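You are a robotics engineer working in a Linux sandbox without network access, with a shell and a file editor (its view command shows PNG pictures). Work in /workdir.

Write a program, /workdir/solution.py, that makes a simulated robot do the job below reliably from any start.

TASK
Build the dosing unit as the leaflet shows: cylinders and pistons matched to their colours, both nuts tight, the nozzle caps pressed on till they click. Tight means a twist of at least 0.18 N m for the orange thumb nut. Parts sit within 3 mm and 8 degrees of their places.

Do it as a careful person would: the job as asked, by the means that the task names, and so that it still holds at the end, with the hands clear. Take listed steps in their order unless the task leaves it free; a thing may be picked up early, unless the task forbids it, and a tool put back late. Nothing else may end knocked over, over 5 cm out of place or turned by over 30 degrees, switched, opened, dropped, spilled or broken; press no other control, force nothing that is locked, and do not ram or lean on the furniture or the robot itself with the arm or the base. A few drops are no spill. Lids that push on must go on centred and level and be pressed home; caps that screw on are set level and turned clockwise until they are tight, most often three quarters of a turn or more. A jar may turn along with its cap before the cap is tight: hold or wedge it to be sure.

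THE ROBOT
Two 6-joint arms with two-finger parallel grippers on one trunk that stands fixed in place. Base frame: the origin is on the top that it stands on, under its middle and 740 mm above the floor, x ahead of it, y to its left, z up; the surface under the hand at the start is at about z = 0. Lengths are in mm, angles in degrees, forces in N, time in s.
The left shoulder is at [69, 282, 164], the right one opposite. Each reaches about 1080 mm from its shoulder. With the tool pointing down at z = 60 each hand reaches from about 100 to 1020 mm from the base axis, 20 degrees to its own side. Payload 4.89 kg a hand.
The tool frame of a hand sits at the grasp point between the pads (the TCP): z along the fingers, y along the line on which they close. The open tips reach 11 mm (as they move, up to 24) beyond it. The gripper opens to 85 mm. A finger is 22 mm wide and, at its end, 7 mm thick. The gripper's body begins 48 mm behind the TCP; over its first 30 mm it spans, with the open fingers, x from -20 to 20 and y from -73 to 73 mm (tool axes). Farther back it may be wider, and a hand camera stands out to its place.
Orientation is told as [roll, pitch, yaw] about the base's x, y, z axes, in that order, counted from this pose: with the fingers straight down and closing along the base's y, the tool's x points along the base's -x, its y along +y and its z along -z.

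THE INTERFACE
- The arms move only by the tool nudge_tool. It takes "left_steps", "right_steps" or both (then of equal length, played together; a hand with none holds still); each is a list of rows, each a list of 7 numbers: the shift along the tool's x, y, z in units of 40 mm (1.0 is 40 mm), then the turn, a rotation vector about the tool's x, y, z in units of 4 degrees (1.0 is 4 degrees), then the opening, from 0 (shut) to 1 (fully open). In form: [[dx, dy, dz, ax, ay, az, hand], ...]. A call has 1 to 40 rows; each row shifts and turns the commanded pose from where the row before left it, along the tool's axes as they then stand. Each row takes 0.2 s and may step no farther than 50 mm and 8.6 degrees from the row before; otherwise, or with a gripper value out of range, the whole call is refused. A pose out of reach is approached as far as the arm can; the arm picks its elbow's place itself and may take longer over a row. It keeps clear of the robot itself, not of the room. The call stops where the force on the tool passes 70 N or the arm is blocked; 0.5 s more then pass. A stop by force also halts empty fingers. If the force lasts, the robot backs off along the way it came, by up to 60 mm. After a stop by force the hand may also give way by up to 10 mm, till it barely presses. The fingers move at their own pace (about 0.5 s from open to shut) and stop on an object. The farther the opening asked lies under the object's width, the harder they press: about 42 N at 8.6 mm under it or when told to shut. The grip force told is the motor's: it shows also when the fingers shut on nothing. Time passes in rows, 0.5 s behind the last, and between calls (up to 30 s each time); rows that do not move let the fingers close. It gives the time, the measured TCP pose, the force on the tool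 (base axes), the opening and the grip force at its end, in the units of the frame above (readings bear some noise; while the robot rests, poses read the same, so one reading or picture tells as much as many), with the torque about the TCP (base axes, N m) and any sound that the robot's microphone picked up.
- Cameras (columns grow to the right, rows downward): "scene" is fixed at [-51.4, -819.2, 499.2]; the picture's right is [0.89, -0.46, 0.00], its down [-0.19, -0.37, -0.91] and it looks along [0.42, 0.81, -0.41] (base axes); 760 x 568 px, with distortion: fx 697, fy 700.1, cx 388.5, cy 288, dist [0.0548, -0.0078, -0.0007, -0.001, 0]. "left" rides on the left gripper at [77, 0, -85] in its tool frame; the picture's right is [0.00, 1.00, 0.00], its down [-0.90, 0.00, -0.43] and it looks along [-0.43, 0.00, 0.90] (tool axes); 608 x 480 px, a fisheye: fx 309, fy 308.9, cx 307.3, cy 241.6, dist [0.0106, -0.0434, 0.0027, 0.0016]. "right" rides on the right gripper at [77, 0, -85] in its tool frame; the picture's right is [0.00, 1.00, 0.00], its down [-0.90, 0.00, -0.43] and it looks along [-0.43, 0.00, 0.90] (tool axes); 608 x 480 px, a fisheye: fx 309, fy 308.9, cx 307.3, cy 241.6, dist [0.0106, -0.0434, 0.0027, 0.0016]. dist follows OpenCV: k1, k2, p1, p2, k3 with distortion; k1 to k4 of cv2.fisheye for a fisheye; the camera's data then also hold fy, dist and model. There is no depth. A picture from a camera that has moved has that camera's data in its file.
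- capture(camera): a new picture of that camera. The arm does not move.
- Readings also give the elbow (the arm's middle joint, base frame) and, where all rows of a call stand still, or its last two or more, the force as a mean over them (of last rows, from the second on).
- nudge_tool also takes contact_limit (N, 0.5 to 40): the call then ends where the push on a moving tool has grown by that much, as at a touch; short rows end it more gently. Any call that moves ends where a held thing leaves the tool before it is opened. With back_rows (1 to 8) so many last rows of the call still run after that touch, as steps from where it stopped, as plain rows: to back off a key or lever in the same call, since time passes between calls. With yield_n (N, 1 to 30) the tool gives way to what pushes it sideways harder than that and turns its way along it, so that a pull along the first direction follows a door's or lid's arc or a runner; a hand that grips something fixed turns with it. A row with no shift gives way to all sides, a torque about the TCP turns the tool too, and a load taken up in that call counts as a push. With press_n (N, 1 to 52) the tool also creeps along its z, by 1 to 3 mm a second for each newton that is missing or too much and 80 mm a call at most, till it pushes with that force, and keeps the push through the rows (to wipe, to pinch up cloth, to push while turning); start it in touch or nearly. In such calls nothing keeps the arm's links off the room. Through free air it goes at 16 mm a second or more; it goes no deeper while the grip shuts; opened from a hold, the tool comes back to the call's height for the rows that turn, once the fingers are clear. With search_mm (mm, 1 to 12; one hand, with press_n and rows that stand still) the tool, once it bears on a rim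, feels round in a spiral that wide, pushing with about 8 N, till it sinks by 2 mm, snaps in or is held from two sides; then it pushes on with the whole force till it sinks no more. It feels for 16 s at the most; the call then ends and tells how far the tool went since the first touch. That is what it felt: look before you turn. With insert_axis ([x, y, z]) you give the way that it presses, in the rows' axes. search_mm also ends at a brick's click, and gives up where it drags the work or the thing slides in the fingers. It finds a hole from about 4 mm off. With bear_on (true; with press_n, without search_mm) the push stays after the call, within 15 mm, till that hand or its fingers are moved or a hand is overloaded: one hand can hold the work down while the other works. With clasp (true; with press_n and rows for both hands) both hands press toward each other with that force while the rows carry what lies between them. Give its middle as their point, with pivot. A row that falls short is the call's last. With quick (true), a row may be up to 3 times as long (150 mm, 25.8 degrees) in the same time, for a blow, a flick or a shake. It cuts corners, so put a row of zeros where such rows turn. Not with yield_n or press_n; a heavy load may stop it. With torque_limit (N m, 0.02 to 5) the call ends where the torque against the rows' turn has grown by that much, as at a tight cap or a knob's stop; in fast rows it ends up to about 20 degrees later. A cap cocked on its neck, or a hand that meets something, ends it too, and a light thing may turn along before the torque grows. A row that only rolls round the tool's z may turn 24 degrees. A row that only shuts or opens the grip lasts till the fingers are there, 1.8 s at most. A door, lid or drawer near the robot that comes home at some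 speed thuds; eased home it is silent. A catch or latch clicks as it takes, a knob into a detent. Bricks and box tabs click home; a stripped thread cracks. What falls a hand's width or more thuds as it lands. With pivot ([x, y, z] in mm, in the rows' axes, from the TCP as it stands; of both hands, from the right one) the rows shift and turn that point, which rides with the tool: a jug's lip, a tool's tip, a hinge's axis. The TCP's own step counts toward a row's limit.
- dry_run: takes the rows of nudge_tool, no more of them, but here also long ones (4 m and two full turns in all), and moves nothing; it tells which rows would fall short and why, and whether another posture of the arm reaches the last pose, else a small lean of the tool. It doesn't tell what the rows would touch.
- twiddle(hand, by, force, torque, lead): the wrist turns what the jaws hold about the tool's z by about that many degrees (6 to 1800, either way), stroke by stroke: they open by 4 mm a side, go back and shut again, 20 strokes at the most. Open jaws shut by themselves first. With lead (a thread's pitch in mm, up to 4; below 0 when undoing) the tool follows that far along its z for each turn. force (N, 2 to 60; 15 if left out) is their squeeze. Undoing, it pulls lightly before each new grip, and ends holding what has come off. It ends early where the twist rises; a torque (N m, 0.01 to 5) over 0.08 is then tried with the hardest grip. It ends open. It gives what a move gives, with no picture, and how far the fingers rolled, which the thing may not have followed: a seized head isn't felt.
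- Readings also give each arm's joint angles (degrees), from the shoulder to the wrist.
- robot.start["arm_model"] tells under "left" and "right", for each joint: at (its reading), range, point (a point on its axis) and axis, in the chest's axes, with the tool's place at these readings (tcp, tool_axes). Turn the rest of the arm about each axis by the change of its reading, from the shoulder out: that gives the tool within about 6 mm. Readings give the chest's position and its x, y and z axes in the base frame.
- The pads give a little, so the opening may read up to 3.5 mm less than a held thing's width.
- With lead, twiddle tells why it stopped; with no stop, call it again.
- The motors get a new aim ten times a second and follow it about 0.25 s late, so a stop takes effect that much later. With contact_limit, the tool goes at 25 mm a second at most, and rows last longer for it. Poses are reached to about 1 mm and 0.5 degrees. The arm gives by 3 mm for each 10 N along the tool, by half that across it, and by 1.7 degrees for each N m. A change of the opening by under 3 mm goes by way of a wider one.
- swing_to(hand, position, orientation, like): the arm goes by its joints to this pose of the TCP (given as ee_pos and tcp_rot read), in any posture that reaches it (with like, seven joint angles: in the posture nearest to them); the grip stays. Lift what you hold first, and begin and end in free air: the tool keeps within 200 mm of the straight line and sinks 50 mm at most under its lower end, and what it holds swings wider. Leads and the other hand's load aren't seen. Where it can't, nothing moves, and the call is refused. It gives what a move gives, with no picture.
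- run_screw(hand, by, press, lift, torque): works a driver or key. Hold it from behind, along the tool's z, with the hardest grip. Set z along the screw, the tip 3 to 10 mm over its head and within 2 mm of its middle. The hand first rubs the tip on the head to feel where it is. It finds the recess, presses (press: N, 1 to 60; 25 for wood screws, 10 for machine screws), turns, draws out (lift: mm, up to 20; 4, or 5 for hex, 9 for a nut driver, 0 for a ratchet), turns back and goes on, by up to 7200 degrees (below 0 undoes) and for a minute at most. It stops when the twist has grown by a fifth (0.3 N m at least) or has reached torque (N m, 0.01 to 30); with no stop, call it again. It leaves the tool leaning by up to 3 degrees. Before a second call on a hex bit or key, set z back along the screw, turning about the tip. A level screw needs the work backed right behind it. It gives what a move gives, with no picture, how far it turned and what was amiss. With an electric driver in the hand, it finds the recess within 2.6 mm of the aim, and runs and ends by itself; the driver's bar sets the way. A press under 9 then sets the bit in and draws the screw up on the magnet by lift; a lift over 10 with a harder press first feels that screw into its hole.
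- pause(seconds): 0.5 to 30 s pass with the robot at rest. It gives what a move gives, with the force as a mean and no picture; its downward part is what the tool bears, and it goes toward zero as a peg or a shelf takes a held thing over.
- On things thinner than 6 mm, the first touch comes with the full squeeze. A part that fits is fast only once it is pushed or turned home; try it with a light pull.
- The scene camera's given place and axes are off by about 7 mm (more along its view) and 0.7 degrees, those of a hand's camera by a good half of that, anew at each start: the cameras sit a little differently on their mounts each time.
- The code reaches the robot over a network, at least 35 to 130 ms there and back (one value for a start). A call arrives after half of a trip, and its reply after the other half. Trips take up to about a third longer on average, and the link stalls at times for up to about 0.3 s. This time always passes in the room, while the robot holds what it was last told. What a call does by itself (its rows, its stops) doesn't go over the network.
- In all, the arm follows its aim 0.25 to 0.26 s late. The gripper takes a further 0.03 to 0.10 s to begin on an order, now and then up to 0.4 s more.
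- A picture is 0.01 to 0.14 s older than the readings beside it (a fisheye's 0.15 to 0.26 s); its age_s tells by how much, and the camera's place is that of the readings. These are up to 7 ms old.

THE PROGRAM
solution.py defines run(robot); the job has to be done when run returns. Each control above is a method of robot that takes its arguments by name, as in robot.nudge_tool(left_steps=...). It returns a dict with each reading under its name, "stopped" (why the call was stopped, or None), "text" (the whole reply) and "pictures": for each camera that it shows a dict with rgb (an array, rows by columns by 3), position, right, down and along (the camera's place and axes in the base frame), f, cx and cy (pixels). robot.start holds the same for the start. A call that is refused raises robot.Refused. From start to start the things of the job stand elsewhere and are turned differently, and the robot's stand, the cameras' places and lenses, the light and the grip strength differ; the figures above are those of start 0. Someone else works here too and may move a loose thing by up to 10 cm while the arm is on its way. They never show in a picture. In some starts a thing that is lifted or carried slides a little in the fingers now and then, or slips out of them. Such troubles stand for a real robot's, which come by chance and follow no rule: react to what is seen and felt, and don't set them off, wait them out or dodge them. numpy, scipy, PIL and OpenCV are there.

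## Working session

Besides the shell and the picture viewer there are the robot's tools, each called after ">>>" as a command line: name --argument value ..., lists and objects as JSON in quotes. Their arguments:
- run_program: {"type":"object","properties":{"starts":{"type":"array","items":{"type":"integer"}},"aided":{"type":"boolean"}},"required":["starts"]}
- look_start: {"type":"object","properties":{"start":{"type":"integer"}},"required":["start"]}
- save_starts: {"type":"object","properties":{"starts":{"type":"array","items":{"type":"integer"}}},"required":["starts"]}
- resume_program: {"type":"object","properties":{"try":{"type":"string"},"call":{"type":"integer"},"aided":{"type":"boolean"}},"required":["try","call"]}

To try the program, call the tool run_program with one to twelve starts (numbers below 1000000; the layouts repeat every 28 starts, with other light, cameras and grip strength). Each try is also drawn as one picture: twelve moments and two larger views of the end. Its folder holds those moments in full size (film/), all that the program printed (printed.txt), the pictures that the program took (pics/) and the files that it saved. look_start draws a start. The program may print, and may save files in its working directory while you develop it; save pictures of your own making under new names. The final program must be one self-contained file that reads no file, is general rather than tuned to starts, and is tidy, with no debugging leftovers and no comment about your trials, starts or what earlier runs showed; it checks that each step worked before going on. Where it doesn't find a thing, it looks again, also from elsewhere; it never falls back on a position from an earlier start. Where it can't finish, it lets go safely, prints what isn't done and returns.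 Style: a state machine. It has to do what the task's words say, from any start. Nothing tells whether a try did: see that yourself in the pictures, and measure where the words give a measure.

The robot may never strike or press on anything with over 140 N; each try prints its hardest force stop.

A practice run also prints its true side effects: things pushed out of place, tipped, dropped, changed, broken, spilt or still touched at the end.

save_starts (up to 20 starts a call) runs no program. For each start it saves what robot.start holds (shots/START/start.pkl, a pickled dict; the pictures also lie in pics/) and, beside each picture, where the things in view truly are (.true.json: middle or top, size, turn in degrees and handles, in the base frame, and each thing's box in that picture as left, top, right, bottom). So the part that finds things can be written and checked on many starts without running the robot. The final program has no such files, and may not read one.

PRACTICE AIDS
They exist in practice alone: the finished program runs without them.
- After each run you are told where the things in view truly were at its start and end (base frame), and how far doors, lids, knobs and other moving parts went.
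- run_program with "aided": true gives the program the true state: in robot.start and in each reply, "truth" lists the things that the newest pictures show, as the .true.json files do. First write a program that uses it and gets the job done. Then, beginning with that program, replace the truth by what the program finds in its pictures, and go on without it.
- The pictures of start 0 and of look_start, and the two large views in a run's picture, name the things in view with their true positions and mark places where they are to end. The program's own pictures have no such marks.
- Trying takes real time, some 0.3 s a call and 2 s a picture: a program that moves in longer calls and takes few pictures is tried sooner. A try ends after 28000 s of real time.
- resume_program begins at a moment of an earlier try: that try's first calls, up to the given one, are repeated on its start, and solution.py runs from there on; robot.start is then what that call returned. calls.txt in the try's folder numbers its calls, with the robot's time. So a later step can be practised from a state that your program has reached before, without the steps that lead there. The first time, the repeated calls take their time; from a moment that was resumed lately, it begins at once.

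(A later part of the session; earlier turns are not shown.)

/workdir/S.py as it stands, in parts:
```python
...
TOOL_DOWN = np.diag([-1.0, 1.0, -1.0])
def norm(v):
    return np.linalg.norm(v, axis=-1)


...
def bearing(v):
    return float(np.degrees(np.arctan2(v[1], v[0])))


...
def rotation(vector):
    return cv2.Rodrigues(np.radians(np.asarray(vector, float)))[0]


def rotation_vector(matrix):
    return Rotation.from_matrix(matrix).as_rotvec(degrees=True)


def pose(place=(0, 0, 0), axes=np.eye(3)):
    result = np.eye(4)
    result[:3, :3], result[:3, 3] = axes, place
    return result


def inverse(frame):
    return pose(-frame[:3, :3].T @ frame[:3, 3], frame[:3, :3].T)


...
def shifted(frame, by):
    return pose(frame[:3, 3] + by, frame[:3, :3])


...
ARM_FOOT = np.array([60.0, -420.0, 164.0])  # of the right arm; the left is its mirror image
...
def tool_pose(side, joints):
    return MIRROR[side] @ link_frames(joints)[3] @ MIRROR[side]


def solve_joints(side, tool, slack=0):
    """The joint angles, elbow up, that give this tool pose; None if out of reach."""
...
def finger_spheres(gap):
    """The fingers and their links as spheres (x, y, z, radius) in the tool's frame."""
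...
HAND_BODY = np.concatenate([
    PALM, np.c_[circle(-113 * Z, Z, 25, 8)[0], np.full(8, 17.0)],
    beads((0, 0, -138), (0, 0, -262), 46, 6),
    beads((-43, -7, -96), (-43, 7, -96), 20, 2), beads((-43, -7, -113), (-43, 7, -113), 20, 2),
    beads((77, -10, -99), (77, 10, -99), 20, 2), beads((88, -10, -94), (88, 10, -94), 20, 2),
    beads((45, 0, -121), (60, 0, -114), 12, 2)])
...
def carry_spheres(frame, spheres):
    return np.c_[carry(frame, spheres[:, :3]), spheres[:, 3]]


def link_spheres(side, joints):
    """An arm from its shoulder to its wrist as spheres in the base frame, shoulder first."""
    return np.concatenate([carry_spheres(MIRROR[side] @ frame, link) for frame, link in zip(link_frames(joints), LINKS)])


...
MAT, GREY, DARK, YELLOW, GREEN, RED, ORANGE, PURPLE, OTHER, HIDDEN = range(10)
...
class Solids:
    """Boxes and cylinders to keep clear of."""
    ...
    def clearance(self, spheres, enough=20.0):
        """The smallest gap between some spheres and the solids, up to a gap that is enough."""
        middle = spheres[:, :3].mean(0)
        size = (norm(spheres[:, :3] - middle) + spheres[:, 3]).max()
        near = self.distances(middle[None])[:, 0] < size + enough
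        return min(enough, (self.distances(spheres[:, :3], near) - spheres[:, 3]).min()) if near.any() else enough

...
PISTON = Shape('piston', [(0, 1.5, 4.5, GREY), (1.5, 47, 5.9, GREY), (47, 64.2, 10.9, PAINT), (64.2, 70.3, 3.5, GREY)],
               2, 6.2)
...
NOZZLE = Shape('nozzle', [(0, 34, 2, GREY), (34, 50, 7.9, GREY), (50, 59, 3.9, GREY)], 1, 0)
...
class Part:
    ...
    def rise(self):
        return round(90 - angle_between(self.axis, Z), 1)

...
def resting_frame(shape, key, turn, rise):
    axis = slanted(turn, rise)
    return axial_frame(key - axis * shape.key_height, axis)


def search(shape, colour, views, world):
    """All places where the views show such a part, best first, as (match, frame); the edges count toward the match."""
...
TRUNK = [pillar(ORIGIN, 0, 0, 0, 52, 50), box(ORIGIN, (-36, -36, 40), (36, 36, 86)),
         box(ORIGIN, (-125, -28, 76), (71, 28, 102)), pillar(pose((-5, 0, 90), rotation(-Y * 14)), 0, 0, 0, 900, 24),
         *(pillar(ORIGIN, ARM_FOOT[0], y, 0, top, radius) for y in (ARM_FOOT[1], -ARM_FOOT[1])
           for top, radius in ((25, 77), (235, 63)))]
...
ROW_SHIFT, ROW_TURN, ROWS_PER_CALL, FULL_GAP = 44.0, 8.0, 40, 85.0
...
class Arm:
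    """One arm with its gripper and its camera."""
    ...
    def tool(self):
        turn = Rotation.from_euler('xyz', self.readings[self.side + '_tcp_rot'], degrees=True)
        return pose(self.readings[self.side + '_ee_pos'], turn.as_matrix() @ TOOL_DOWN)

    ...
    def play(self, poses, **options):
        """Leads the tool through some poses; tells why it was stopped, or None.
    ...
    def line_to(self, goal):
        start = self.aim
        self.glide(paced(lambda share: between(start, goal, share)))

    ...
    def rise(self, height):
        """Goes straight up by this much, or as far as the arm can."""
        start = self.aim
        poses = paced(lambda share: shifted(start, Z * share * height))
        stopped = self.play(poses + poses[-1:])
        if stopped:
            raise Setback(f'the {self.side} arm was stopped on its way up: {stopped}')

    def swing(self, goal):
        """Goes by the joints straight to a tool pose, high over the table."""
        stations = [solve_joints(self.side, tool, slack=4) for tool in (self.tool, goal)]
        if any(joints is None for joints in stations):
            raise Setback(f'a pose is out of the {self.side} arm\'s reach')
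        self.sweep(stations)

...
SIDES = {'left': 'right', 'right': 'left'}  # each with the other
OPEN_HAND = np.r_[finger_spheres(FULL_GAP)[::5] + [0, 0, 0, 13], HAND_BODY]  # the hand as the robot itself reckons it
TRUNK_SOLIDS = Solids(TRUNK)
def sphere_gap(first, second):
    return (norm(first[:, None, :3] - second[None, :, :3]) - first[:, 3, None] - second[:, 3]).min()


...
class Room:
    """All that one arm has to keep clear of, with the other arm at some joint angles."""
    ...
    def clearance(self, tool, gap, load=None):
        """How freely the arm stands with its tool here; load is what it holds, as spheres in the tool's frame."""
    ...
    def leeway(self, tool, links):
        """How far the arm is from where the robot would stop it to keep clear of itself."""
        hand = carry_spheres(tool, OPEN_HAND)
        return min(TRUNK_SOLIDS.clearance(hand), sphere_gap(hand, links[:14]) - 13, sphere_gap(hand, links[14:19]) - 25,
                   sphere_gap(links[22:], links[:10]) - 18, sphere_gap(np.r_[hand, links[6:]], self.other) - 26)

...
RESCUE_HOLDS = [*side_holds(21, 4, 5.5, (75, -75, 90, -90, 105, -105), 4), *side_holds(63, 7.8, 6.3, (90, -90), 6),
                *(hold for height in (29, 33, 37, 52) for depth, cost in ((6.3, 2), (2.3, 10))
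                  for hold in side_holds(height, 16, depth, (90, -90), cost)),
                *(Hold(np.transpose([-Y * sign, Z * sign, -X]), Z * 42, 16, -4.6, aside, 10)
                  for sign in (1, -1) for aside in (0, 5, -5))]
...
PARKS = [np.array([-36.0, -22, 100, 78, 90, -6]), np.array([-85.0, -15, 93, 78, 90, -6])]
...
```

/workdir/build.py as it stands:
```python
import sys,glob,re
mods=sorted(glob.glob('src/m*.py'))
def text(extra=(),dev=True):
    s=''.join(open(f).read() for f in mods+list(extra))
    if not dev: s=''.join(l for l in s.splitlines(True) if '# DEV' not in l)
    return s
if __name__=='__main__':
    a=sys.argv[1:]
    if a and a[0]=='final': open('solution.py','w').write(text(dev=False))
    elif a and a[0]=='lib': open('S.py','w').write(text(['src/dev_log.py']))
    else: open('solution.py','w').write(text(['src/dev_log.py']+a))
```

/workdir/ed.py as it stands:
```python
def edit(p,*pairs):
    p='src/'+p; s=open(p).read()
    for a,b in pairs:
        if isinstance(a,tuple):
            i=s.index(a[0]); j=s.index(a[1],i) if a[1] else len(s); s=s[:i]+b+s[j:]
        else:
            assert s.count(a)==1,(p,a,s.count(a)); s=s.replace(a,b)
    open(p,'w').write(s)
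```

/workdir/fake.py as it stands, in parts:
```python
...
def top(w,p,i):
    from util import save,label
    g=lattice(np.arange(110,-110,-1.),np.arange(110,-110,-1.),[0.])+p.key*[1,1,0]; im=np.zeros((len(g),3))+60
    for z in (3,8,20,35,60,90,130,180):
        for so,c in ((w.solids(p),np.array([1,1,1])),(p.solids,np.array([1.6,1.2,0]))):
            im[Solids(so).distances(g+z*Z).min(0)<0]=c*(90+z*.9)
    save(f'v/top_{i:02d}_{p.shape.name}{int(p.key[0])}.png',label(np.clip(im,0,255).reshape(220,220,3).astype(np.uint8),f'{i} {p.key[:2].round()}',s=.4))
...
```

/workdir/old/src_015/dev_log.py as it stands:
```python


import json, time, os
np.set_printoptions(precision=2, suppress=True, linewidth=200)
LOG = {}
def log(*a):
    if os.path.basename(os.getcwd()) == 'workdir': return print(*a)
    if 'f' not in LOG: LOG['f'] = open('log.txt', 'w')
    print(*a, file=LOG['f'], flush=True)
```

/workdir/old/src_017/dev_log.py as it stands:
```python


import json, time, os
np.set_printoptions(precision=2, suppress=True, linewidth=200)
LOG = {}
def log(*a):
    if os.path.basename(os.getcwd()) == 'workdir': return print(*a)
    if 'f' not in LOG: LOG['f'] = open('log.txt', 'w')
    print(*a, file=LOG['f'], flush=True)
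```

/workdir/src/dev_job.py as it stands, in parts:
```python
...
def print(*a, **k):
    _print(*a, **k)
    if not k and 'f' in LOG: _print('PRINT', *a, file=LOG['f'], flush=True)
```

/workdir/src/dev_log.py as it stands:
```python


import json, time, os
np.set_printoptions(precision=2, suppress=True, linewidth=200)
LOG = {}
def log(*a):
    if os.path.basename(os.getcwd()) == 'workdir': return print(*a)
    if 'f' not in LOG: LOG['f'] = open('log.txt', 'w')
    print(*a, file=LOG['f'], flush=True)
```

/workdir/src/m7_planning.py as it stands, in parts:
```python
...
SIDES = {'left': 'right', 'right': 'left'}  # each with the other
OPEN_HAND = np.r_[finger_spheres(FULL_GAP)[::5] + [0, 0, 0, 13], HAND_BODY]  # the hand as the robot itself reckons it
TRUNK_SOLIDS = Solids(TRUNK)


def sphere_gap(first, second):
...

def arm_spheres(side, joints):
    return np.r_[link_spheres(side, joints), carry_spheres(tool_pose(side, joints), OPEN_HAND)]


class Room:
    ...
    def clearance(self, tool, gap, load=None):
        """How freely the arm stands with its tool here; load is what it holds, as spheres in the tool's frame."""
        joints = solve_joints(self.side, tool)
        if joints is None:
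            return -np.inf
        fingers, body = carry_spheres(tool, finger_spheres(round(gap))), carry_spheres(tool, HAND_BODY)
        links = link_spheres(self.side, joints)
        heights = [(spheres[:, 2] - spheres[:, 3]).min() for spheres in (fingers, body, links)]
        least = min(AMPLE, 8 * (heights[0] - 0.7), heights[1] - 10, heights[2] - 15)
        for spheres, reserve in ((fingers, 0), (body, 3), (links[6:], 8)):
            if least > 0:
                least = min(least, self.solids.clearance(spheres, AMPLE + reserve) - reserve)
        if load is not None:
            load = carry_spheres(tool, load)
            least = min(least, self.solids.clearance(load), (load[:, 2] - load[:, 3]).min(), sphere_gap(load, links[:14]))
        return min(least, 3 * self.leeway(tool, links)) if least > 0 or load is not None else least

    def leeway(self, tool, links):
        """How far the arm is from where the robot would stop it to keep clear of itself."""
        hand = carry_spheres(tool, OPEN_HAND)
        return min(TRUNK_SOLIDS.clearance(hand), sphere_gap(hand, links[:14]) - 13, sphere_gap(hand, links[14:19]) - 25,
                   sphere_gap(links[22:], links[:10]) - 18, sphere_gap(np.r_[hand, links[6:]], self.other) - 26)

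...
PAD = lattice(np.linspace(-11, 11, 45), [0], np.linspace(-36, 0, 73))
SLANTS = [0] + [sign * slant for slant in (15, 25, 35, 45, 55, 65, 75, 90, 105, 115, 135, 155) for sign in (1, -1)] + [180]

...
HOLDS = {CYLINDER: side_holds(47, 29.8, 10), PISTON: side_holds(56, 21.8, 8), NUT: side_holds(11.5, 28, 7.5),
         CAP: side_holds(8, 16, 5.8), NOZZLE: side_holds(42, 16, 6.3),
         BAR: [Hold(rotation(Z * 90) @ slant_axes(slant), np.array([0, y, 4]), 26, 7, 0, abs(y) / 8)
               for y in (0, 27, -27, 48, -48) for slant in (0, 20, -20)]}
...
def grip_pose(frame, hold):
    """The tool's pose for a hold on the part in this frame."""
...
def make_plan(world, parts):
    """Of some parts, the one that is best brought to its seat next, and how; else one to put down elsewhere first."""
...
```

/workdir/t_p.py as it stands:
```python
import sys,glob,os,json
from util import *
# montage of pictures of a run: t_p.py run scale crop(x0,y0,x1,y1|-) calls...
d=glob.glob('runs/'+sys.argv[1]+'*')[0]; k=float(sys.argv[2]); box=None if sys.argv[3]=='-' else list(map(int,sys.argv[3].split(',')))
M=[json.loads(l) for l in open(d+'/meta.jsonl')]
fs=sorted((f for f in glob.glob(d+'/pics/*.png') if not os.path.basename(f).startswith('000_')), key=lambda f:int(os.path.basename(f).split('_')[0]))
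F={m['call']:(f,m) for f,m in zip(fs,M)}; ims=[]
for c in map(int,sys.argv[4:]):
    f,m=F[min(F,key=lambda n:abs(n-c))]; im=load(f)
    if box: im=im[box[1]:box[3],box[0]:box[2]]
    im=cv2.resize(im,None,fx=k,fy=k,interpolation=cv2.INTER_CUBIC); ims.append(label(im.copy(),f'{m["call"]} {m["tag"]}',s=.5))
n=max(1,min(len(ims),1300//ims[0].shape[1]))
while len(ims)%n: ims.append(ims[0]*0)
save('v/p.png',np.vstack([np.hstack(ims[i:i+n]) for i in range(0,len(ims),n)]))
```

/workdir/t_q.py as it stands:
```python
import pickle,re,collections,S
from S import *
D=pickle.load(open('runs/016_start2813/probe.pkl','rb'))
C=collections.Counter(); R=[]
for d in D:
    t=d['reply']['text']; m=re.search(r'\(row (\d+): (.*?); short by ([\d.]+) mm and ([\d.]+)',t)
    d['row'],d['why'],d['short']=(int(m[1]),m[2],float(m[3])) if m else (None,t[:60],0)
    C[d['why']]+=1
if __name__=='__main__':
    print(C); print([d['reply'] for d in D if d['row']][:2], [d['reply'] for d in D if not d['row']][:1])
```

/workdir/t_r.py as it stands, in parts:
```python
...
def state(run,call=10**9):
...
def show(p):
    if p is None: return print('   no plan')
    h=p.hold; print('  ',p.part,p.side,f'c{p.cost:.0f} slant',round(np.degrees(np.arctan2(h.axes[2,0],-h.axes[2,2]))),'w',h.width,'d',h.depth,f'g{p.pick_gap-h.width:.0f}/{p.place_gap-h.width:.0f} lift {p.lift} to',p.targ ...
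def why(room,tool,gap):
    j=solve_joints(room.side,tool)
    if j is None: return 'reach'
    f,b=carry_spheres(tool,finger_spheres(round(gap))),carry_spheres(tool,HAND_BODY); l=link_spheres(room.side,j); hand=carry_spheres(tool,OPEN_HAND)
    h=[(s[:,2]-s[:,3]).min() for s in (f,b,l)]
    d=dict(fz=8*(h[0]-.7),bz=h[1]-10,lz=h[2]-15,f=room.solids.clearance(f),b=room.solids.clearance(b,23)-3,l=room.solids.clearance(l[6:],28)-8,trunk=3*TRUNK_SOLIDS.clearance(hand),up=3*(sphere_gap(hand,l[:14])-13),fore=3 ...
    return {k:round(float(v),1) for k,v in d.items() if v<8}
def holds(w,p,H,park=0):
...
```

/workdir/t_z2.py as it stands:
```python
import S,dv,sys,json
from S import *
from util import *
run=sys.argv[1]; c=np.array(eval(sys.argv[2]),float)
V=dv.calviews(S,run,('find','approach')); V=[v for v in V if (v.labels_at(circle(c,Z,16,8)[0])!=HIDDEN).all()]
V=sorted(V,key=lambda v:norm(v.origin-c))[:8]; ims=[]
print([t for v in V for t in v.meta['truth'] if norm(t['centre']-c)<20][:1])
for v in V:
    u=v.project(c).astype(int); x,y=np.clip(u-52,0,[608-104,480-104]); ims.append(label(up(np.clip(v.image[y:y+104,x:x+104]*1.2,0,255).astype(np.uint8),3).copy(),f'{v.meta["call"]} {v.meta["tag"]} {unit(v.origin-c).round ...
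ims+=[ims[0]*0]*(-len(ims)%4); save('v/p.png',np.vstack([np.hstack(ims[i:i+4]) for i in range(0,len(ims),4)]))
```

```bash
cd /workdir && cat > src/dev_probe2.py <<'E'


def run(robot):
    import pickle, re
    readings = dict(robot.start); arms = {s: Arm(robot, s, readings) for s in SIDES}
    for arm in arms.values():
        arm.rise(400 - arm.tool[2, 3]); arm.swing(tool_pose(arm.side, PARKS[0]))
    arm = arms['right']; out = []
    first = solve_joints('right', arm.tool, slack=4)
    def probe(x, y, yaw, pitch, gap=36, top=104, roll=0):
        T = pose((x, y, top), Rotation.from_euler('xyz', [0, pitch, yaw], degrees=True).as_matrix() @ TOOL_DOWN @ rotation(Z * roll))
        up = solve_joints('right', shifted(T, np.array([90, 90, 0])))
        if up is None: print(x, y, yaw, pitch, 'no ik'); return
        P = [tool_pose('right', first + s * (up - first)) for s in np.linspace(0, 1, 11)[1:]]
        P += [shifted(T, np.array([s, s, 0])) for s in (60, 40, 20, 0)] + [shifted(T, -Z * d) for d in range(4, 84, 4)]
        steps = [inverse(a) @ b for a, b in zip([arm.tool] + P, P)]
        rows = [np.r_[s[:3, 3] / 40, rotation_vector(s[:3, :3]) / 4, gap / 85].tolist() for s in steps]
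        try: t = robot.dry_run(right_steps=rows)['text']
        except robot.Refused as e: t = 'REFUSED ' + str(e)
        m = re.search(r'\(row (\d+): (.*?); short by', t)
        print(x, y, yaw, pitch, gap, roll, '->', (P[int(m[1]) - 1][:3, 3].round().tolist(), m[2][-22:]) if m else t[:40])
        out.append(dict(P=P, text=t))
        return t
    print(probe(161, -346, 45, 65))
    for d in (10, 20, 35, 50, 80): probe(161 + d, -346 + d, 45, 65)
    for d in (-20, 20, 40): probe(161 + d, -346, 45, 65); probe(161, -346 + d, 45, 65)
    for yaw in (0, 15, 30, 60, 75): probe(161, -346, yaw, 65)
    for pitch in (45, 55, 75): probe(161, -346, 45, pitch)
    for gap in (0, 85): probe(161, -346, 45, 65, gap)
    for pitch in (55, 65): probe(161, -346, 45, pitch, roll=180); probe(161, -346, 30, pitch, roll=180)
    pickle.dump(out, open('probe.pkl', 'wb'))
E
python3 build.py src/dev_probe2.py
```

```text
(no output)
```

>>> run_program --starts '[2812]' --aided true

```text
start 2812: the program ran to its end; ended at 12 s after 27 calls; force stops 0; side effects: none; picture: runs/019_start2812/film.png
truly, at the start (base frame, mm): red pump cylinder middle [261.0, 108.0, 28.0], turned 149.0 degrees; red piston middle [327.0, -139.0, 36.0], turned -115.0 degrees; filling nozzle middle [283.0, -369.0, 8.0], turned 34.0 degrees; green pump cylinder middle [318.0, 122.0, 28.0], turned 112.0 degrees; green piston middle [154.0, -354.0, 36.0], turned 12.0 degrees; filling nozzle middle [470.0, -280.0, 8.0], turned 36.0 degrees; yellow pump cylinder middle [606.0, 175.0, 28.0], turned 68.0 degrees; yellow piston middle [164.0, -216.0, 36.0], turned 108.0 degrees; filling nozzle middle [120.0, -267.0, 8.0], turned -87.0 degrees; black drive bar middle [271.0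, -65.0, 16.0], turned -87.0 degrees; purple nozzle cap middle [136.0, -93.0, 8.0], turned -176.0 degrees; purple nozzle cap middle [194.0, -119.0, 8.0], turned -98.0 degrees; purple nozzle cap middle [324.0, -303.0, 8.0], turned 50.0 degrees; orange thumb nut middle [361.0, 185.0, 9.0], turned -129.0 degrees; orange thumb nut middle [425.0, 265.0, 9.0], turned 47.0 degrees; leaflet middle [615.0, -106.0, 133.0], turned -88.0 degrees
truly, at the end (base frame, mm): red pump cylinder middle [261.0, 108.0, 28.0], turned 149.0 degrees; red piston middle [327.0, -139.0, 36.0], turned -115.0 degrees; filling nozzle middle [283.0, -369.0, 8.0], turned 34.0 degrees; green pump cylinder middle [318.0, 122.0, 28.0], turned 112.0 degrees; green piston middle [154.0, -354.0, 36.0], turned 12.0 degrees; filling nozzle middle [470.0, -280.0, 8.0], turned 36.0 degrees; yellow pump cylinder middle [606.0, 175.0, 28.0], turned 68.0 degrees; yellow piston middle [164.0, -216.0, 36.0], turned 108.0 degrees; filling nozzle middle [120.0, -267.0, 8.0], turned -87.0 degrees; black drive bar middle [271.0, -65.0, 16.0], turned -87.0 degrees; purple nozzle cap middle [136.0, -93.0, 8.0], turned -176.0 degrees; purple nozzle cap middle [194.0, -119.0, 8.0], turned -98.0 degrees; purple nozzle cap middle [324.0, -303.0, 8.0], turned 50.0 degrees; orange thumb nut middle [361.0, 185.0, 9.0], turned -129.0 degrees; orange thumb nut middle [425.0, 265.0, 9.0], turned 47.0 degrees; worn roller middle [427.0, -520.0, 11.0], turned 90.0 degrees
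161 -346 45 65 36 0 -> every row is in reach
every row is in reach
171 -336 45 65 36 0 -> every row is in reach
181 -326 45 65 36 0 -> every row is in reach
196 -311 45 65 36 0 -> every row is in reach
211 -296 45 65 36 0 -> every row is in reach
241 -266 45 65 36 0 -> every row is in reach
141 -346 45 65 36 0 -> ([141.0, -346.0, 64.0], " meet the robot's body")
161 -366 45 65 36 0 -> ([161.0, -366.0, 84.0], " meet the robot's body")
181 -346 45 65 36 0 -> every row is in reach
161 -326 45 65 36 0 -> every row is in reach
201 -346 45 65 36 0 -> every row is in reach
161 -306 45 65 36 0 -> every row is in reach
161 -346 0 65 36 0 -> ([161.0, -346.0, 104.0], " meet the robot's body")
161 -346 15 65 36 0 -> every row is in reach
161 -346 30 65 36 0 -> every row is in reach
161 -346 60 65 36 0 -> ([161.0, -346.0, 72.0], " meet the robot's body")
161 -346 75 65 36 0 -> ([161.0, -346.0, 88.0], " meet the robot's body")
161 -346 45 45 36 0 -> every row is in reach
161 -346 45 55 36 0 -> every row is in reach
161 -346 45 75 36 0 -> every row is in reach
161 -346 45 65 0 0 -> every row is in reach
161 -346 45 65 85 0 -> every row is in reach
161 -346 45 55 36 180 -> every row is in reach
161 -346 30 55 no ik
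161 -346 45 65 no ik
161 -346 30 65 no ik
```

```bash
cd /workdir && sed -n 136,142p runs/018_start2812/moves.txt | cut -c1-200; grep -n "^13[6-9]\|^14[0-2]" runs/018_start2812/moves.txt | cut -c1-200; sed -n 136,143p runs/018_start2812/calls.txt | cut -c1-400; python3 t_p.py 018_start2812 1 - 137 142
```

```text
198 hover nudge_tool right 29 t 436.4 [161.1, -346.8, 118.0] [0.2, 65.3, 45.3] F [-0.5, -0.7, 0.7] M [0.02, -0.02, -0.01] gap 35.6 0.1  
200 grasp nudge_tool right 6 t 438.4 [161.4, -346.6, 102.7] [-0.5, 64.7, 44.6] F [-0.6, 0.6, -0.1] M [0.02, -0.03, 0.0] gap 35.6 0.0  
201 grasp nudge_tool right 9 t 440.2 [160.4, -346.2, 85.8] [0.6, 64.9, 45.6] F [-0.3, 1.2, 0.0] M [0.04, 0.02, -0.03] gap 35.6 0.1  
202 grasp nudge_tool right 2 t 441.0 [160.4, -346.2, 85.9] [0.7, 64.9, 45.6] F [-0.1, 0.4, 0.9] M [-0.02, 0.02, 0.0] gap 35.6 0.1  
204 let_go nudge_tool right 1 t 442.0 [160.4, -346.2, 85.9] [0.7, 64.9, 45.6] F [0.1, -0.2, 0.2] M [0.0, 0.01, 0.0] gap 35.6 0.1  
205 let_go nudge_tool right 7 t 444.0 [163.0, -346.5, 138.1] [0.1, 65.1, 45.2] F [0.2, 0.1, -0.2] M [-0.01, 0.0, 0.02] gap 35.6 0.1  
206 find nudge_tool right 24 t 449.4 [153.9, -282.1, 279.5] [-0.2, -0.2, -90.1] F [0.3, -0.8, 0.6] M [-0.01, 0.04, -0.03] gap 85.3 0.0  
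94:136 hover nudge_tool right 33 t 293.3 [162.6, -346.4, 116.9] [0.6, 65.0, 45.8] F [-0.6, -0.5, 1.2] M [0.01, -0.01, 0.02] gap 35.6 0.0  
95:138 grasp nudge_tool right 6 t 295.4 [162.8, -346.6, 102.8] [0.6, 65.0, 45.8] F [0.4, 0.1, -0.2] M [0.02, 0.0, 0.02] gap 35.6 0.0  
96:139 grasp nudge_tool right 2 t 296.3 [161.8, -346.1, 102.9] [-0.1, 64.9, 44.8] F [-0.9, 0.1, 1.0] M [0.0, -0.01, 0.02] gap 35.6 0.0  
97:140 grasp nudge_tool right 9 t 297.9 [161.6, -347.8, 86.3] [-0.1, 64.9, 44.8] F [0.0, -0.5, 0.6] M [-0.02, 0.02, 0.01] gap 35.6 0.1  
98:141 grasp nudge_tool right 2 t 298.7 [161.6, -347.8, 86.4] [-0.1, 64.9, 44.8] F [0.5, 0.0, 0.4] M [-0.01, 0.01, -0.03] gap 35.6 0.1  
136 293.3 s nudge_tool
137 293.4 s capture
138 295.4 s nudge_tool
139 296.3 s nudge_tool
140 297.9 s nudge_tool
141 298.7 s nudge_tool
142 298.8 s capture
143 299.7 s nudge_tool
```

View /workdir/v/p.png

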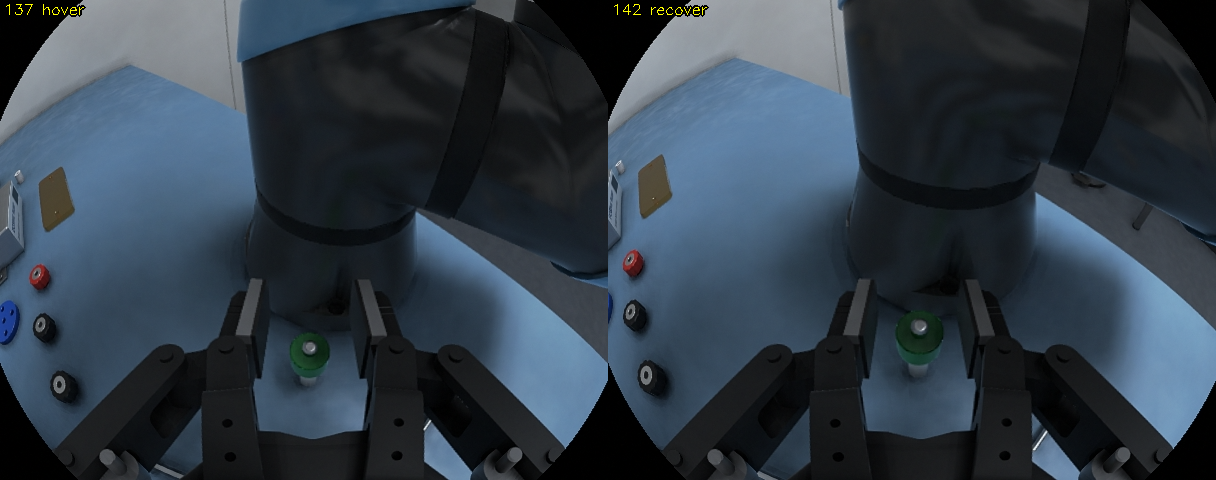

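```bash
cd /workdir && cat > src/dev_probe3.py <<'E'


def run(robot):
    readings = dict(robot.start); arm = Arm(robot, 'right', readings); arm.opening = 36 / 85
    start = arm.tool; print(start[:3, 3])
    def rows(P):
        return [np.r_[s[:3, 3] / 40, rotation_vector(s[:3, :3]) / 4, arm.opening].tolist() for s in [inverse(a) @ b for a, b in zip([arm.tool] + P, P)]]
    def short(t): return ' | '.join(l for l in t.splitlines() if not l.startswith(('left', 'right_', 'chest', 't:', 'truth')))[:500]
    for name, T, opt in (('limit', start, dict(contact_limit=5)), ('plain', start, {}), ('yaw30', pose(start[:3, 3] + [1.5, -2, 0], rotation(-Z * 12) @ start[:3, :3]), dict(contact_limit=5))):
        arm.line_to(T)
        P = [shifted(T, -Z * d) for d in np.linspace(0, 35, 10)[1:]]
        print(name, 'dry', short(robot.dry_run(right_steps=rows(P))['text']))
        arm.play(P, **opt); print(name, arm.tool[:3, 3].round(1), short(readings['text']))
        arm.line_to(T)
E
python3 build.py src/dev_probe3.py
```

```text
(no output)
```

>>> resume_program --try "018_start2812" --call 139 --aided true

```text
start 2812: the program ran to its end; ended at 314 s after 12 calls; force stops 0; side effects: none; picture: runs/020_start2812/film.png
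truly, at the start (base frame, mm): red pump cylinder middle [261.0, 108.0, 28.0], turned 149.0 degrees; red piston middle [327.0, -139.0, 36.0], turned -115.0 degrees; filling nozzle middle [283.0, -369.0, 8.0], turned 34.0 degrees; green pump cylinder middle [318.0, 122.0, 28.0], turned 112.0 degrees; green piston middle [154.0, -354.0, 36.0], turned 12.0 degrees; filling nozzle middle [470.0, -280.0, 8.0], turned 36.0 degrees; yellow pump cylinder middle [606.0, 175.0, 28.0], turned 68.0 degrees; yellow piston middle [164.0, -216.0, 36.0], turned 108.0 degrees; filling nozzle middle [120.0, -267.0, 8.0], turned -87.0 degrees; black drive bar middle [271.0, -65.0, 16.0], turned -87.0 degrees; purple nozzle cap middle [136.0, -93.0, 8.0], turned -176.0 degrees; purple nozzle cap middle [194.0, -119.0, 8.0], turned -98.0 degrees; purple nozzle cap middle [324.0, -303.0, 8.0], turned 50.0 degrees; orange thumb nut middle [361.0, 185.0, 9.0], turned -129.0 degrees; orange thumb nut middle [425.0, 265.0, 9.0], turned 47.0 degrees; leaflet middle [615.0, -106.0, 133.0], turned -88.0 degrees
truly, at the end (base frame, mm): red pump cylinder middle [425.0, -56.0, 40.0], turned 133.0 degrees; red piston middle [426.0, -55.0, 58.0], turned -93.0 degrees; filling nozzle middle [283.0, -369.0, 8.0], turned 34.0 degrees; green pump cylinder middle [426.0, -110.0, 40.0], turned 97.0 degrees; green piston middle [154.0, -354.0, 36.0], turned 12.0 degrees; filling nozzle middle [470.0, -280.0, 8.0], turned 36.0 degrees; yellow pump cylinder middle [425.0, -164.0, 40.0], turned 68.0 degrees; yellow piston middle [425.0, -164.0, 58.0], turned 122.0 degrees; filling nozzle middle [120.0, -267.0, 8.0], turned -87.0 degrees; black drive bar middle [271.0, -65.0, 16.0], turned -87.0 degrees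; purple nozzle cap middle [136.0, -93.0, 8.0], turned -176.0 degrees; purple nozzle cap middle [194.0, -119.0, 8.0], turned -98.0 degrees; purple nozzle cap middle [324.0, -303.0, 8.0], turned 50.0 degrees; orange thumb nut middle [361.0, 185.0, 9.0], turned -129.0 degrees; orange thumb nut middle [425.0, 265.0, 9.0], turned 47.0 degrees; black thumb nut middle [327.0, -470.0, 9.0], turned 90.0 degrees
[ 161.9 -345.8  103. ]
limit dry right hand would fall short: row 6, 7, 8, 9 (row 6: the arm would meet the robot's body; short by 4.0 mm and 0.0 degrees; no clear posture reaches the last pose from here; it does with the tool turned by [-9.0, 21.0, -19.0] degrees about the base axes)
limit [ 160.2 -347.1   87. ] right hand out of reach, approached as far as the arm can: row 5 (row 5: the arm would meet the robot's body; short by 4.0 mm and 0.0 degrees) | right joints allow a turn about the tool's z of: [20.0, 0.0]
plain dry right hand would fall short: row 6, 7, 8, 9 (row 6: the arm would meet the robot's body; short by 4.0 mm and 0.0 degrees; no clear posture reaches the last pose from here; it does with the tool turned by [-4.0, 11.0, -10.0] degrees about the base axes)
plain [ 162.4 -345.4   81.6] right hand out of reach, approached as far as the arm can: row 7 (row 7: the arm would meet the robot's body; short by 4.0 mm and 0.0 degrees) | right joints allow a turn about the tool's z of: [10.0, -20.0]
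yaw30 dry every row is in reach
yaw30 [ 163.6 -347.2   69.1] right joints allow a turn about the tool's z of: [80.0, 0.0]
```

```bash
cd /workdir && python3 - <<'E'
from S import *
nf=len(OPEN_HAND)-len(HAND_BODY)
for x,y,z,yaw,pitch,ok in ((161.9,-345.8,82,44.8,65,0),(141,-346,66,45,65,0),(161,-366,86,45,65,0),(161,-346,74,60,65,0),(161,-346,90,75,65,0),(161,-346,104,0,65,0),(161,-346,24,30,65,1),(161,-346,24,45,45,1),(161,-346,24,45,65,1),(161,-346,24,45,75,1),(163.6,-347,69,33,65,1)):
    T=pose((x,y,z),Rotation.from_euler('xyz',[0,pitch,yaw],degrees=True).as_matrix()@TOOL_DOWN); j=solve_joints('right',T,30); l=link_spheres('right',j); hand=carry_spheres(T,OPEN_HAND)
    print(ok,j.round(), 'f-tr',TRUNK_SOLIDS.clearance(hand[:nf],200).round(),'b-tr',TRUNK_SOLIDS.clearance(hand[nf:],200).round(),'f-sh',sphere_gap(hand[:nf],l[:3]).round(),'b-sh',sphere_gap(hand[nf:],l[:3]).round(),'f-up',sphere_gap(hand[:nf],l[3:14]).round(),'b-up',sphere_gap(hand[nf:],l[3:14]).round(),'fore',sphere_gap(hand,l[14:19]).round(),'wr',sphere_gap(l[22:],l[:10]).round(),'fo-tr',TRUNK_SOLIDS.clearance(l[14:],300).round(), 'tcp-foot', norm(T[:2,3]-ARM_FOOT[:2]).round())
E
```

```text
0 [ 19.   5. 138.  81. 113. -12.] f-tr 42.0 b-tr 90.0 f-sh 38.0 b-sh 76.0 f-up 92.0 b-up 95.0 fore 138.0 wr 142.0 fo-tr 140.0 tcp-foot 126.0
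0 [ 20.   6. 141.  84. 112. -11.] f-tr 30.0 b-tr 75.0 f-sh 37.0 b-sh 55.0 f-up 92.0 b-up 79.0 fore 146.0 wr 126.0 fo-tr 123.0 tcp-foot 110.0
0 [ 15.   2. 140.  81. 117. -14.] f-tr 25.0 b-tr 76.0 f-sh 26.0 b-sh 66.0 f-up 85.0 b-up 91.0 fore 135.0 wr 133.0 fo-tr 128.0 tcp-foot 115.0
0 [ 28.   5. 140.  84. 119. -15.] f-tr 29.0 b-tr 85.0 f-sh 42.0 b-sh 74.0 f-up 98.0 b-up 103.0 fore 138.0 wr 133.0 fo-tr 131.0 tcp-foot 125.0
0 [ 37.   1. 141.  83. 124. -18.] f-tr 18.0 b-tr 78.0 f-sh 33.0 b-sh 77.0 f-up 91.0 b-up 111.0 fore 131.0 wr 127.0 fo-tr 122.0 tcp-foot 125.0
0 [-11.  -1. 139.  74. 100.  -5.] f-tr 14.0 b-tr 79.0 f-sh 5.0 b-sh 55.0 f-up 62.0 b-up 57.0 fore 144.0 wr 143.0 fo-tr 136.0 tcp-foot 125.0
1 [  9.  15. 141.  92. 109.  -9.] f-tr 26.0 b-tr 90.0 f-sh 77.0 b-sh 68.0 f-up 126.0 b-up 91.0 fore 165.0 wr 129.0 fo-tr 135.0 tcp-foot 125.0
1 [ 14.  -4. 150. 106. 111. -23.] f-tr 26.0 b-tr 45.0 f-sh 57.0 b-sh 27.0 f-up 114.0 b-up 84.0 fore 180.0 wr 72.0 fo-tr 68.0 tcp-foot 125.0
1 [ 19.  15. 141.  94. 114. -12.] f-tr 27.0 b-tr 89.0 f-sh 78.0 b-sh 72.0 f-up 127.0 b-up 101.0 fore 160.0 wr 127.0 fo-tr 133.0 tcp-foot 125.0
1 [ 20.  24. 137.  87. 114.  -7.] f-tr 28.0 b-tr 92.0 f-sh 81.0 b-sh 93.0 f-up 130.0 b-up 111.0 fore 150.0 wr 149.0 fo-tr 160.0 tcp-foot 125.0
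1 [ 11.   7. 139.  83. 110. -10.] f-tr 44.0 b-tr 92.0 f-sh 45.0 b-sh 71.0 f-up 97.0 b-up 88.0 fore 146.0 wr 141.0 fo-tr 140.0 tcp-foot 127.0
```

```bash
cd /workdir && python3 - <<'E'
from S import *
import t_q
def near(T,gap):
    s=np.r_[carry_spheres(T,finger_spheres(gap)),carry_spheres(T,HAND_BODY)]; d=norm(s[:,:2]-ARM_FOOT[:2])-s[:,3]; d=np.where(s[:,2]<170,d,999); i=d.argmin(); return round(d[i]),round(s[i,2])
for x,y,z,yaw,pitch,ok,gap in ((161.9,-345.8,82,44.8,65,0,36),(141,-346,66,45,65,0,85),(161,-366,86,45,65,0,85),(161,-346,74,60,65,0,85),(161,-346,90,75,65,0,85),(161,-346,104,0,65,0,85),(161,-346,24,30,65,1,85),(161,-346,24,15,65,1,85),(161,-346,24,45,45,1,85),(161,-346,24,45,65,1,85),(161,-346,24,45,75,1,85),(163.6,-347,69,33,65,1,36)):
    T=pose((x,y,z),Rotation.from_euler('xyz',[0,pitch,yaw],degrees=True).as_matrix()@TOOL_DOWN); print(ok,gap,yaw,pitch,near(T,gap))
ok=[];bad=[]
for d in t_q.D:
    n=d['row']-1 if d['row'] else len(d['J'])
    for j in d['J'][:n]: ok.append(near(tool_pose('right',j),85))
    if d['row'] and 'body' in d['why']:
        j=d['J'][n]; T=tool_pose('right',j); bad.append((*near(T,85),round(Room('right',TRUNK,d['park']).leeway(T,link_spheres('right',j)))))
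print('ok',sorted(ok)[:30]); print('bad',[b for b in sorted(bad) if b[0]<140])
E
```

```text
0 36 44.8 65 (100, 82)
0 85 45 65 (103, 71)
0 85 45 65 (96, 91)
0 85 60 65 (100, 79)
0 85 75 65 (88, 95)
0 85 0 65 (90, 109)
1 85 30 65 (114, 29)
1 85 15 65 (102, 29)
1 85 45 45 (108, 153)
1 85 45 65 (112, 29)
1 85 45 75 (113, 31)
1 36 33 65 (103, 69)
ok [(80, 122), (82, 145), (83, 133), (84, 140), (86, 145), (86, 156), (87, 138), (87, 152), (87, 168), (88, 117), (88, 156), (88, 168), (89, 163), (89, 168), (90, 130), (90, 149), (90, 167), (90, 169), (91, 128), (92, 156), (93, 89), (93, 160), (94, 139), (94, 140), (94, 165), (95, 167), (95, 169), (96, 39), (96, 99), (96, 151)]
bad [(74, 169, -2), (76, 112, 1), (76, 168, 2), (80, 129, -12), (84, 107, 13), (84, 165, -10), (86, 156, -9), (89, 157, -21), (95, 166, -12), (101, 168, -30), (104, 169, -3), (109, 150, -6), (109, 153, -20), (111, 157, -5), (113, 164, -21), (113, 170, -22), (116, 156, -15), (117, 167, -3), (118, 160, -14), (122, 167, -17), (125, 168, -9)]
```

```bash
cd /workdir && cp -r src old/src_018 && python3 - <<'E'
from ed import edit
edit('m7_planning.py',
("""OPEN_HAND = np.r_[finger_spheres(FULL_GAP)[::5] + [0, 0, 0, 13], HAND_BODY]  # the hand as the robot itself reckons it
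TRUNK_SOLIDS = Solids(TRUNK)
""","""TRUNK_SOLIDS = Solids(TRUNK)
FOOT_GUARDS = np.array([[ARM_FOOT[0], y, 62, 101] for y in (ARM_FOOT[1], -ARM_FOOT[1])])  # the robot lets no finger in here
"""),
("""def arm_spheres(side, joints):
    return np.r_[link_spheres(side, joints), carry_spheres(tool_pose(side, joints), OPEN_HAND)]
""","""def guarded(fingers, body):
    \"\"\"A hand's spheres with the margin that the robot keeps round the fingers.\"\"\"
    return np.r_[fingers[::5] + [0, 0, 0, 13], body]


def arm_spheres(side, joints):
    hand = guarded(finger_spheres(FULL_GAP), HAND_BODY)
    return np.r_[link_spheres(side, joints), carry_spheres(tool_pose(side, joints), hand)]
"""),
("3 * self.leeway(tool, links))","3 * self.leeway(fingers, body, links))"),
("""    def leeway(self, tool, links):""","""    def leeway(self, fingers, body, links):"""),
("""        hand = carry_spheres(tool, OPEN_HAND)
        return min(TRUNK_SOLIDS.clearance(hand), sphere_gap(hand, links[:14]) - 13, sphere_gap(hand, links[14:19]) - 25,
""","""        hand = guarded(fingers, body)
        return min(TRUNK_SOLIDS.clearance(hand), sphere_gap(fingers, FOOT_GUARDS),
                   sphere_gap(hand, links[:14]) - 13, sphere_gap(hand, links[14:19]) - 25,
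"""),
("""SLANTS = [0] + [sign * slant for slant in (15, 25, 35, 45, 55, 65, 75, 90, 105, 115, 135, 155) for sign in (1, -1)] + [180]""",
"""SLANTS = [0] + [sign * slant for slant in (*range(15, 80, 10), 90, *range(105, 170, 10)) for sign in (1, -1)] + [180]"""))
E
sed -i 's/hand=carry_spheres(tool,OPEN_HAND)/hand=guarded(f,b)/; s/trunk=3\*TRUNK_SOLIDS.clearance(hand),/trunk=3*TRUNK_SOLIDS.clearance(hand),foot=3*sphere_gap(f,FOOT_GUARDS),/' t_r.py
python3 build.py lib; grep -n "nozzle" runs/018_start2809/log.txt | grep -v lead | head -20; python3 - <<'E'
from t_r import *
w,m=state('018_start2812',135)
p=[p for p in w.parts if p.shape is PISTON and p.colour==GREEN][0]; print(p.key)
holds(w,p,[h for h in HOLDS[PISTON]][5:13])
pl=make_plan(w,[p]); show(pl); T=grip_pose(p.frame@pl.turn,pl.hold); print(T[:3,3],bearing(-T[:3,2]))
E
```

```text
31:   nozzle (array([ 274.77, -355.32,    7.9 ]), array([-0.75,  0.67,  0.  ]))
32:   nozzle (array([ 179.9 , -281.14,    7.9 ]), array([-0.92, -0.39,  0.  ]))
33:   nozzle (array([443.42,  67.58,   7.9 ]), array([0.31, 0.95, 0.  ]))
79:== t682 call 198 nozzle [443.42  67.58   7.9 ] left c20 slant -65 g14/8 lift 12.0 to [ 306.9  -113.88   32.  ]
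80:recheck nozzle 0.94 0.69 [443.52  67.99   7.9 ] [0.32 0.95 0.  ]
81:insert nozzle nudge 0 0 height 12.3 lift 12.0 off [0.11 0.12] 
82:   seat nozzle shift [ 0.23 -0.12  0.  ] share 0.74 True
84:== t716 call 214 nozzle [ 179.9  -281.14    7.9 ] right c6 slant 115 g14/8 lift 0.0 to [315.  227.    7.9]
85:recheck nozzle 0.88 0.69 [ 179.96 -281.19    7.9 ] [-0.93 -0.37  0.  ]
86:insert nozzle nudge 0 0 height 0.2 lift 0.0 off [0.89 0.3 ] 
87:recheck nozzle -0.04 0.77 [314.9  185.27   7.9 ] [-0. -1.  0.]
88:   other nozzle 0.89 0.72 [310.88 185.15   7.9 ] [-0.01 -1.    0.  ]
89:== t771 call 232 nozzle [310.88 185.15   7.9 ] left c17 slant -45 g14/8 lift 15.0 to [306.84  -5.88  32.  ]
90:recheck nozzle 1.0 0.61 [310.91 185.17   7.9 ] [-0.01 -1.    0.  ]
91:insert nozzle nudge 0 0 height 15.9 lift 15.0 off [ 0.42 -0.13] 
92:   seat nozzle shift [-0.08  0.22  0.34] share 0.82 True
93:PRINT no grip was found for the nozzle
97:PRINT no grip was found for the nozzle
101:PRINT no grip was found for the nozzle
105:PRINT no grip was found for the nozzle
[ 154.91 -353.76   55.6 ]
left slant 35 at 56.0 d 8 -15.3 {'f': -15.3, 'trunk': -62.9, 'foot': -92.0, 'other': -269.3}
right slant 35 at 56.0 d 8 -8.6 {'foot': -4.1, 'up': -8.6}
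left slant -35 at 56.0 d 8 -15.3 {'f': -15.3, 'trunk': -85.0, 'foot': -92.0, 'other': -293.1}
right slant -35 at 56.0 d 8 -4.1 {'foot': -4.1}
left slant 45 at 56.0 d 8 -10.0 {'f': -10.0, 'trunk': -58.2, 'foot': -96.1, 'other': -236.3}
right slant 45 at 56.0 d 8 -1.4 {'foot': -1.4}
left slant -45 at 56.0 d 8 -10.0 {'f': -10.0, 'trunk': -69.0, 'foot': -96.1, 'other': -304.6}
right slant -45 at 56.0 d 8 -1.4 {'foot': -1.4}
left slant 55 at 56.0 d 8 -4.9 {'f': -4.9, 'l': -2.6, 'trunk': -51.3, 'foot': -100.1, 'other': -256.6}
right slant 55 at 56.0 d 8 -1.6 {'foot': -1.6}
left slant -55 at 56.0 d 8 -4.9 {'f': -4.9, 'l': -2.6, 'trunk': -51.2, 'foot': -100.1, 'other': -258.6}
right slant -55 at 56.0 d 8 -1.6 {'foot': -1.6}
left slant 65 at 56.0 d 8 -2.0 {'lz': 0.3, 'f': -2.0, 'l': -29.5, 'trunk': -44.9, 'foot': -104.8, 'other': -246.5}
right slant 65 at 56.0 d 8 -2.9 {'foot': -2.9}
left slant -65 at 56.0 d 8 -2.0 {'bz': -2.0, 'lz': 0.3, 'f': -2.0, 'l': -29.5, 'trunk': -37.6, 'foot': -104.8, 'other': -205.6}
right slant -65 at 56.0 d 8 -2.0 {'bz': -2.0, 'foot': -33.5}
   no planTraceback (most recent call last):
  File "<stdin>", line 5, in <module>
AttributeError: 'NoneType' object has no attribute 'turn'
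```

```bash
cd /workdir && python3 - <<'E'
from t_r import *
import fake
w,m=state('018_start2809',260)
p=[p for p in w.parts if p.shape is NOZZLE and not p.seated][0]; 
if p.frame is None: p.frame=resting_frame(NOZZLE,np.array([274.77,-355.32,7.9]),bearing([-.75,.67]),0)
print(p.key,p.axis)
fake.top(w,p,9)
holds(w,p,RESCUE_HOLDS)
E
ls v/top_09*; python3 t_z2.py 018_start2809 275,-355,8
```

```text
[ 274.77 -355.32    7.9 ] [-0.74  0.67  0.  ]
left slant 75 at 21.0 d 5.5 -9.0 {'f': -9.0, 'other': -109.3}
right slant 75 at 21.0 d 5.5 -8.3 {'fz': -8.3, 'f': -10.6, 'wr': -0.9}
left slant -75 at 21.0 d 5.5 -9.0 {'f': -9.0, 'other': -109.3}
right slant -75 at 21.0 d 5.5 -8.3 {'fz': -8.3, 'f': -10.6, 'wr': -0.9}
left slant 90 at 21.0 d 5.5 -8.4 {'f': -8.4, 'other': -87.5}
right slant 90 at 21.0 d 5.5 -10.5 {'fz': -10.5, 'f': -11.3}
left slant -90 at 21.0 d 5.5 -8.4 {'f': -8.4, 'other': -12.4}
right slant -90 at 21.0 d 5.5 -10.5 {'fz': -10.5, 'f': -11.3}
left slant 105 at 21.0 d 5.5 -7.6 {'f': -7.6, 'other': -26.7}
right slant 105 at 21.0 d 5.5 -7.6 {'f': -7.6}
left slant -105 at 21.0 d 5.5 -7.6 {'f': -7.6}
right slant -105 at 21.0 d 5.5 -7.6 {'f': -7.6}
left slant 90 at 63.0 d 6.3 -19.8 {'fz': -19.8, 'other': -202.4}
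right slant 90 at 63.0 d 6.3 -19.8 {'fz': -19.8, 'f': 2.9}
left slant -90 at 63.0 d 6.3 -19.8 {'fz': -19.8, 'f': 2.9, 'other': -38.5}
right slant -90 at 63.0 d 6.3 -19.8 {'fz': -19.8, 'f': 2.9}
left slant 90 at 29.0 d 6.3 -12.8 {'f': -12.8, 'other': -104.8}
right slant 90 at 29.0 d 6.3 -26.7 {'fz': -26.7, 'f': -14.5}
left slant -90 at 29.0 d 6.3 -12.8 {'f': -12.8, 'other': -22.7}
right slant -90 at 29.0 d 6.3 -26.7 {'fz': -26.7, 'f': -14.5}
left slant 90 at 29.0 d 2.3 -12.8 {'f': -12.8, 'other': -110.9}
right slant 90 at 29.0 d 2.3 -14.7 {'fz': 4.2, 'f': -14.7}
left slant -90 at 29.0 d 2.3 -12.8 {'f': -12.8, 'other': -18.2}
right slant -90 at 29.0 d 2.3 -14.7 {'fz': 4.2, 'f': -14.7}
left slant 90 at 33.0 d 6.3 -12.6 {'f': -12.6, 'other': -113.4}
right slant 90 at 33.0 d 6.3 -26.7 {'fz': -26.7, 'f': -14.3}
left slant -90 at 33.0 d 6.3 -12.6 {'f': -12.6, 'other': -27.1}
right slant -90 at 33.0 d 6.3 -26.7 {'fz': -26.7, 'f': -14.3}
left slant 90 at 33.0 d 2.3 -12.6 {'f': -12.6, 'other': -119.7}
right slant 90 at 33.0 d 2.3 -14.7 {'fz': 4.2, 'f': -14.7}
left slant -90 at 33.0 d 2.3 -12.6 {'f': -12.6, 'other': -22.7}
right slant -90 at 33.0 d 2.3 -14.7 {'fz': 4.2, 'f': -14.7}
left slant 90 at 37.0 d 6.3 -11.7 {'f': -11.7, 'other': -121.6}
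right slant 90 at 37.0 d 6.3 -26.7 {'fz': -26.7, 'f': -13.8}
left slant -90 at 37.0 d 6.3 -11.7 {'f': -11.7, 'other': -31.3}
right slant -90 at 37.0 d 6.3 -26.7 {'fz': -26.7, 'f': -13.8}
left slant 90 at 37.0 d 2.3 -11.7 {'f': -11.7, 'other': -128.1}
right slant 90 at 37.0 d 2.3 -13.7 {'fz': 4.2, 'f': -13.7}
left slant -90 at 37.0 d 2.3 -11.7 {'f': -11.7, 'other': -33.7}
right slant -90 at 37.0 d 2.3 -13.7 {'fz': 4.2, 'f': -13.7}
left slant 90 at 52.0 d 6.3 -26.7 {'fz': -26.7, 'f': 0.8, 'other': -180.2}
right slant 90 at 52.0 d 6.3 -26.7 {'fz': -26.7, 'f': -3.6}
left slant -90 at 52.0 d 6.3 -26.7 {'fz': -26.7, 'f': -3.6, 'other': -15.4}
right slant -90 at 52.0 d 6.3 -26.7 {'fz': -26.7, 'f': -3.6}
left slant 90 at 52.0 d 2.3 -3.5 {'fz': 4.2, 'f': -3.5, 'other': -94.1}
right slant 90 at 52.0 d 2.3 -3.5 {'fz': 4.2, 'f': -3.5}
left slant -90 at 52.0 d 2.3 -3.5 {'fz': 4.2, 'f': -3.5, 'other': -16.2}
right slant -90 at 52.0 d 2.3 -3.5 {'fz': 4.2, 'f': -3.5}
left slant 0 at 42.0 d -4.6 -1.5 {'f': -1.5, 'other': -157.5}
right slant 0 at 42.0 d -4.6 -6.7 {'f': -6.7}
left slant 0 at 42.0 d -4.6 -2.7 {'f': -2.7, 'l': -8.1, 'other': -173.7}
right slant 0 at 42.0 d -4.6 -2.2 {'fz': -2.2, 'f': -16.2}
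left slant 0 at 42.0 d -4.6 -3.4 {'f': -3.4}
right slant 0 at 42.0 d -4.6 -3.4 {'f': -3.4}
left slant 0 at 42.0 d -4.6 -1.5 {'f': -1.5, 'other': -157.5}
right slant 0 at 42.0 d -4.6 -6.7 {'f': -6.7}
left slant 0 at 42.0 d -4.6 -3.4 {'f': -3.4, 'other': -25.6}
right slant 0 at 42.0 d -4.6 -3.4 {'f': -3.4}
left slant 0 at 42.0 d -4.6 -2.7 {'f': -2.7, 'l': -8.1, 'other': -173.7}
right slant 0 at 42.0 d -4.6 -2.2 {'fz': -2.2, 'bz': -1.2, 'f': -16.2, 'b': -22.4}
v/top_09_nozzle274.png
[{'name': 'filling nozzle', 'centre': [284.0, -364.0, 8.0], 'size': [16.0, 16.0, 59.0], 'yaw': -131.0, 'tilt': 90, 'foot_top_z': [0.0, 16.0]}]
```

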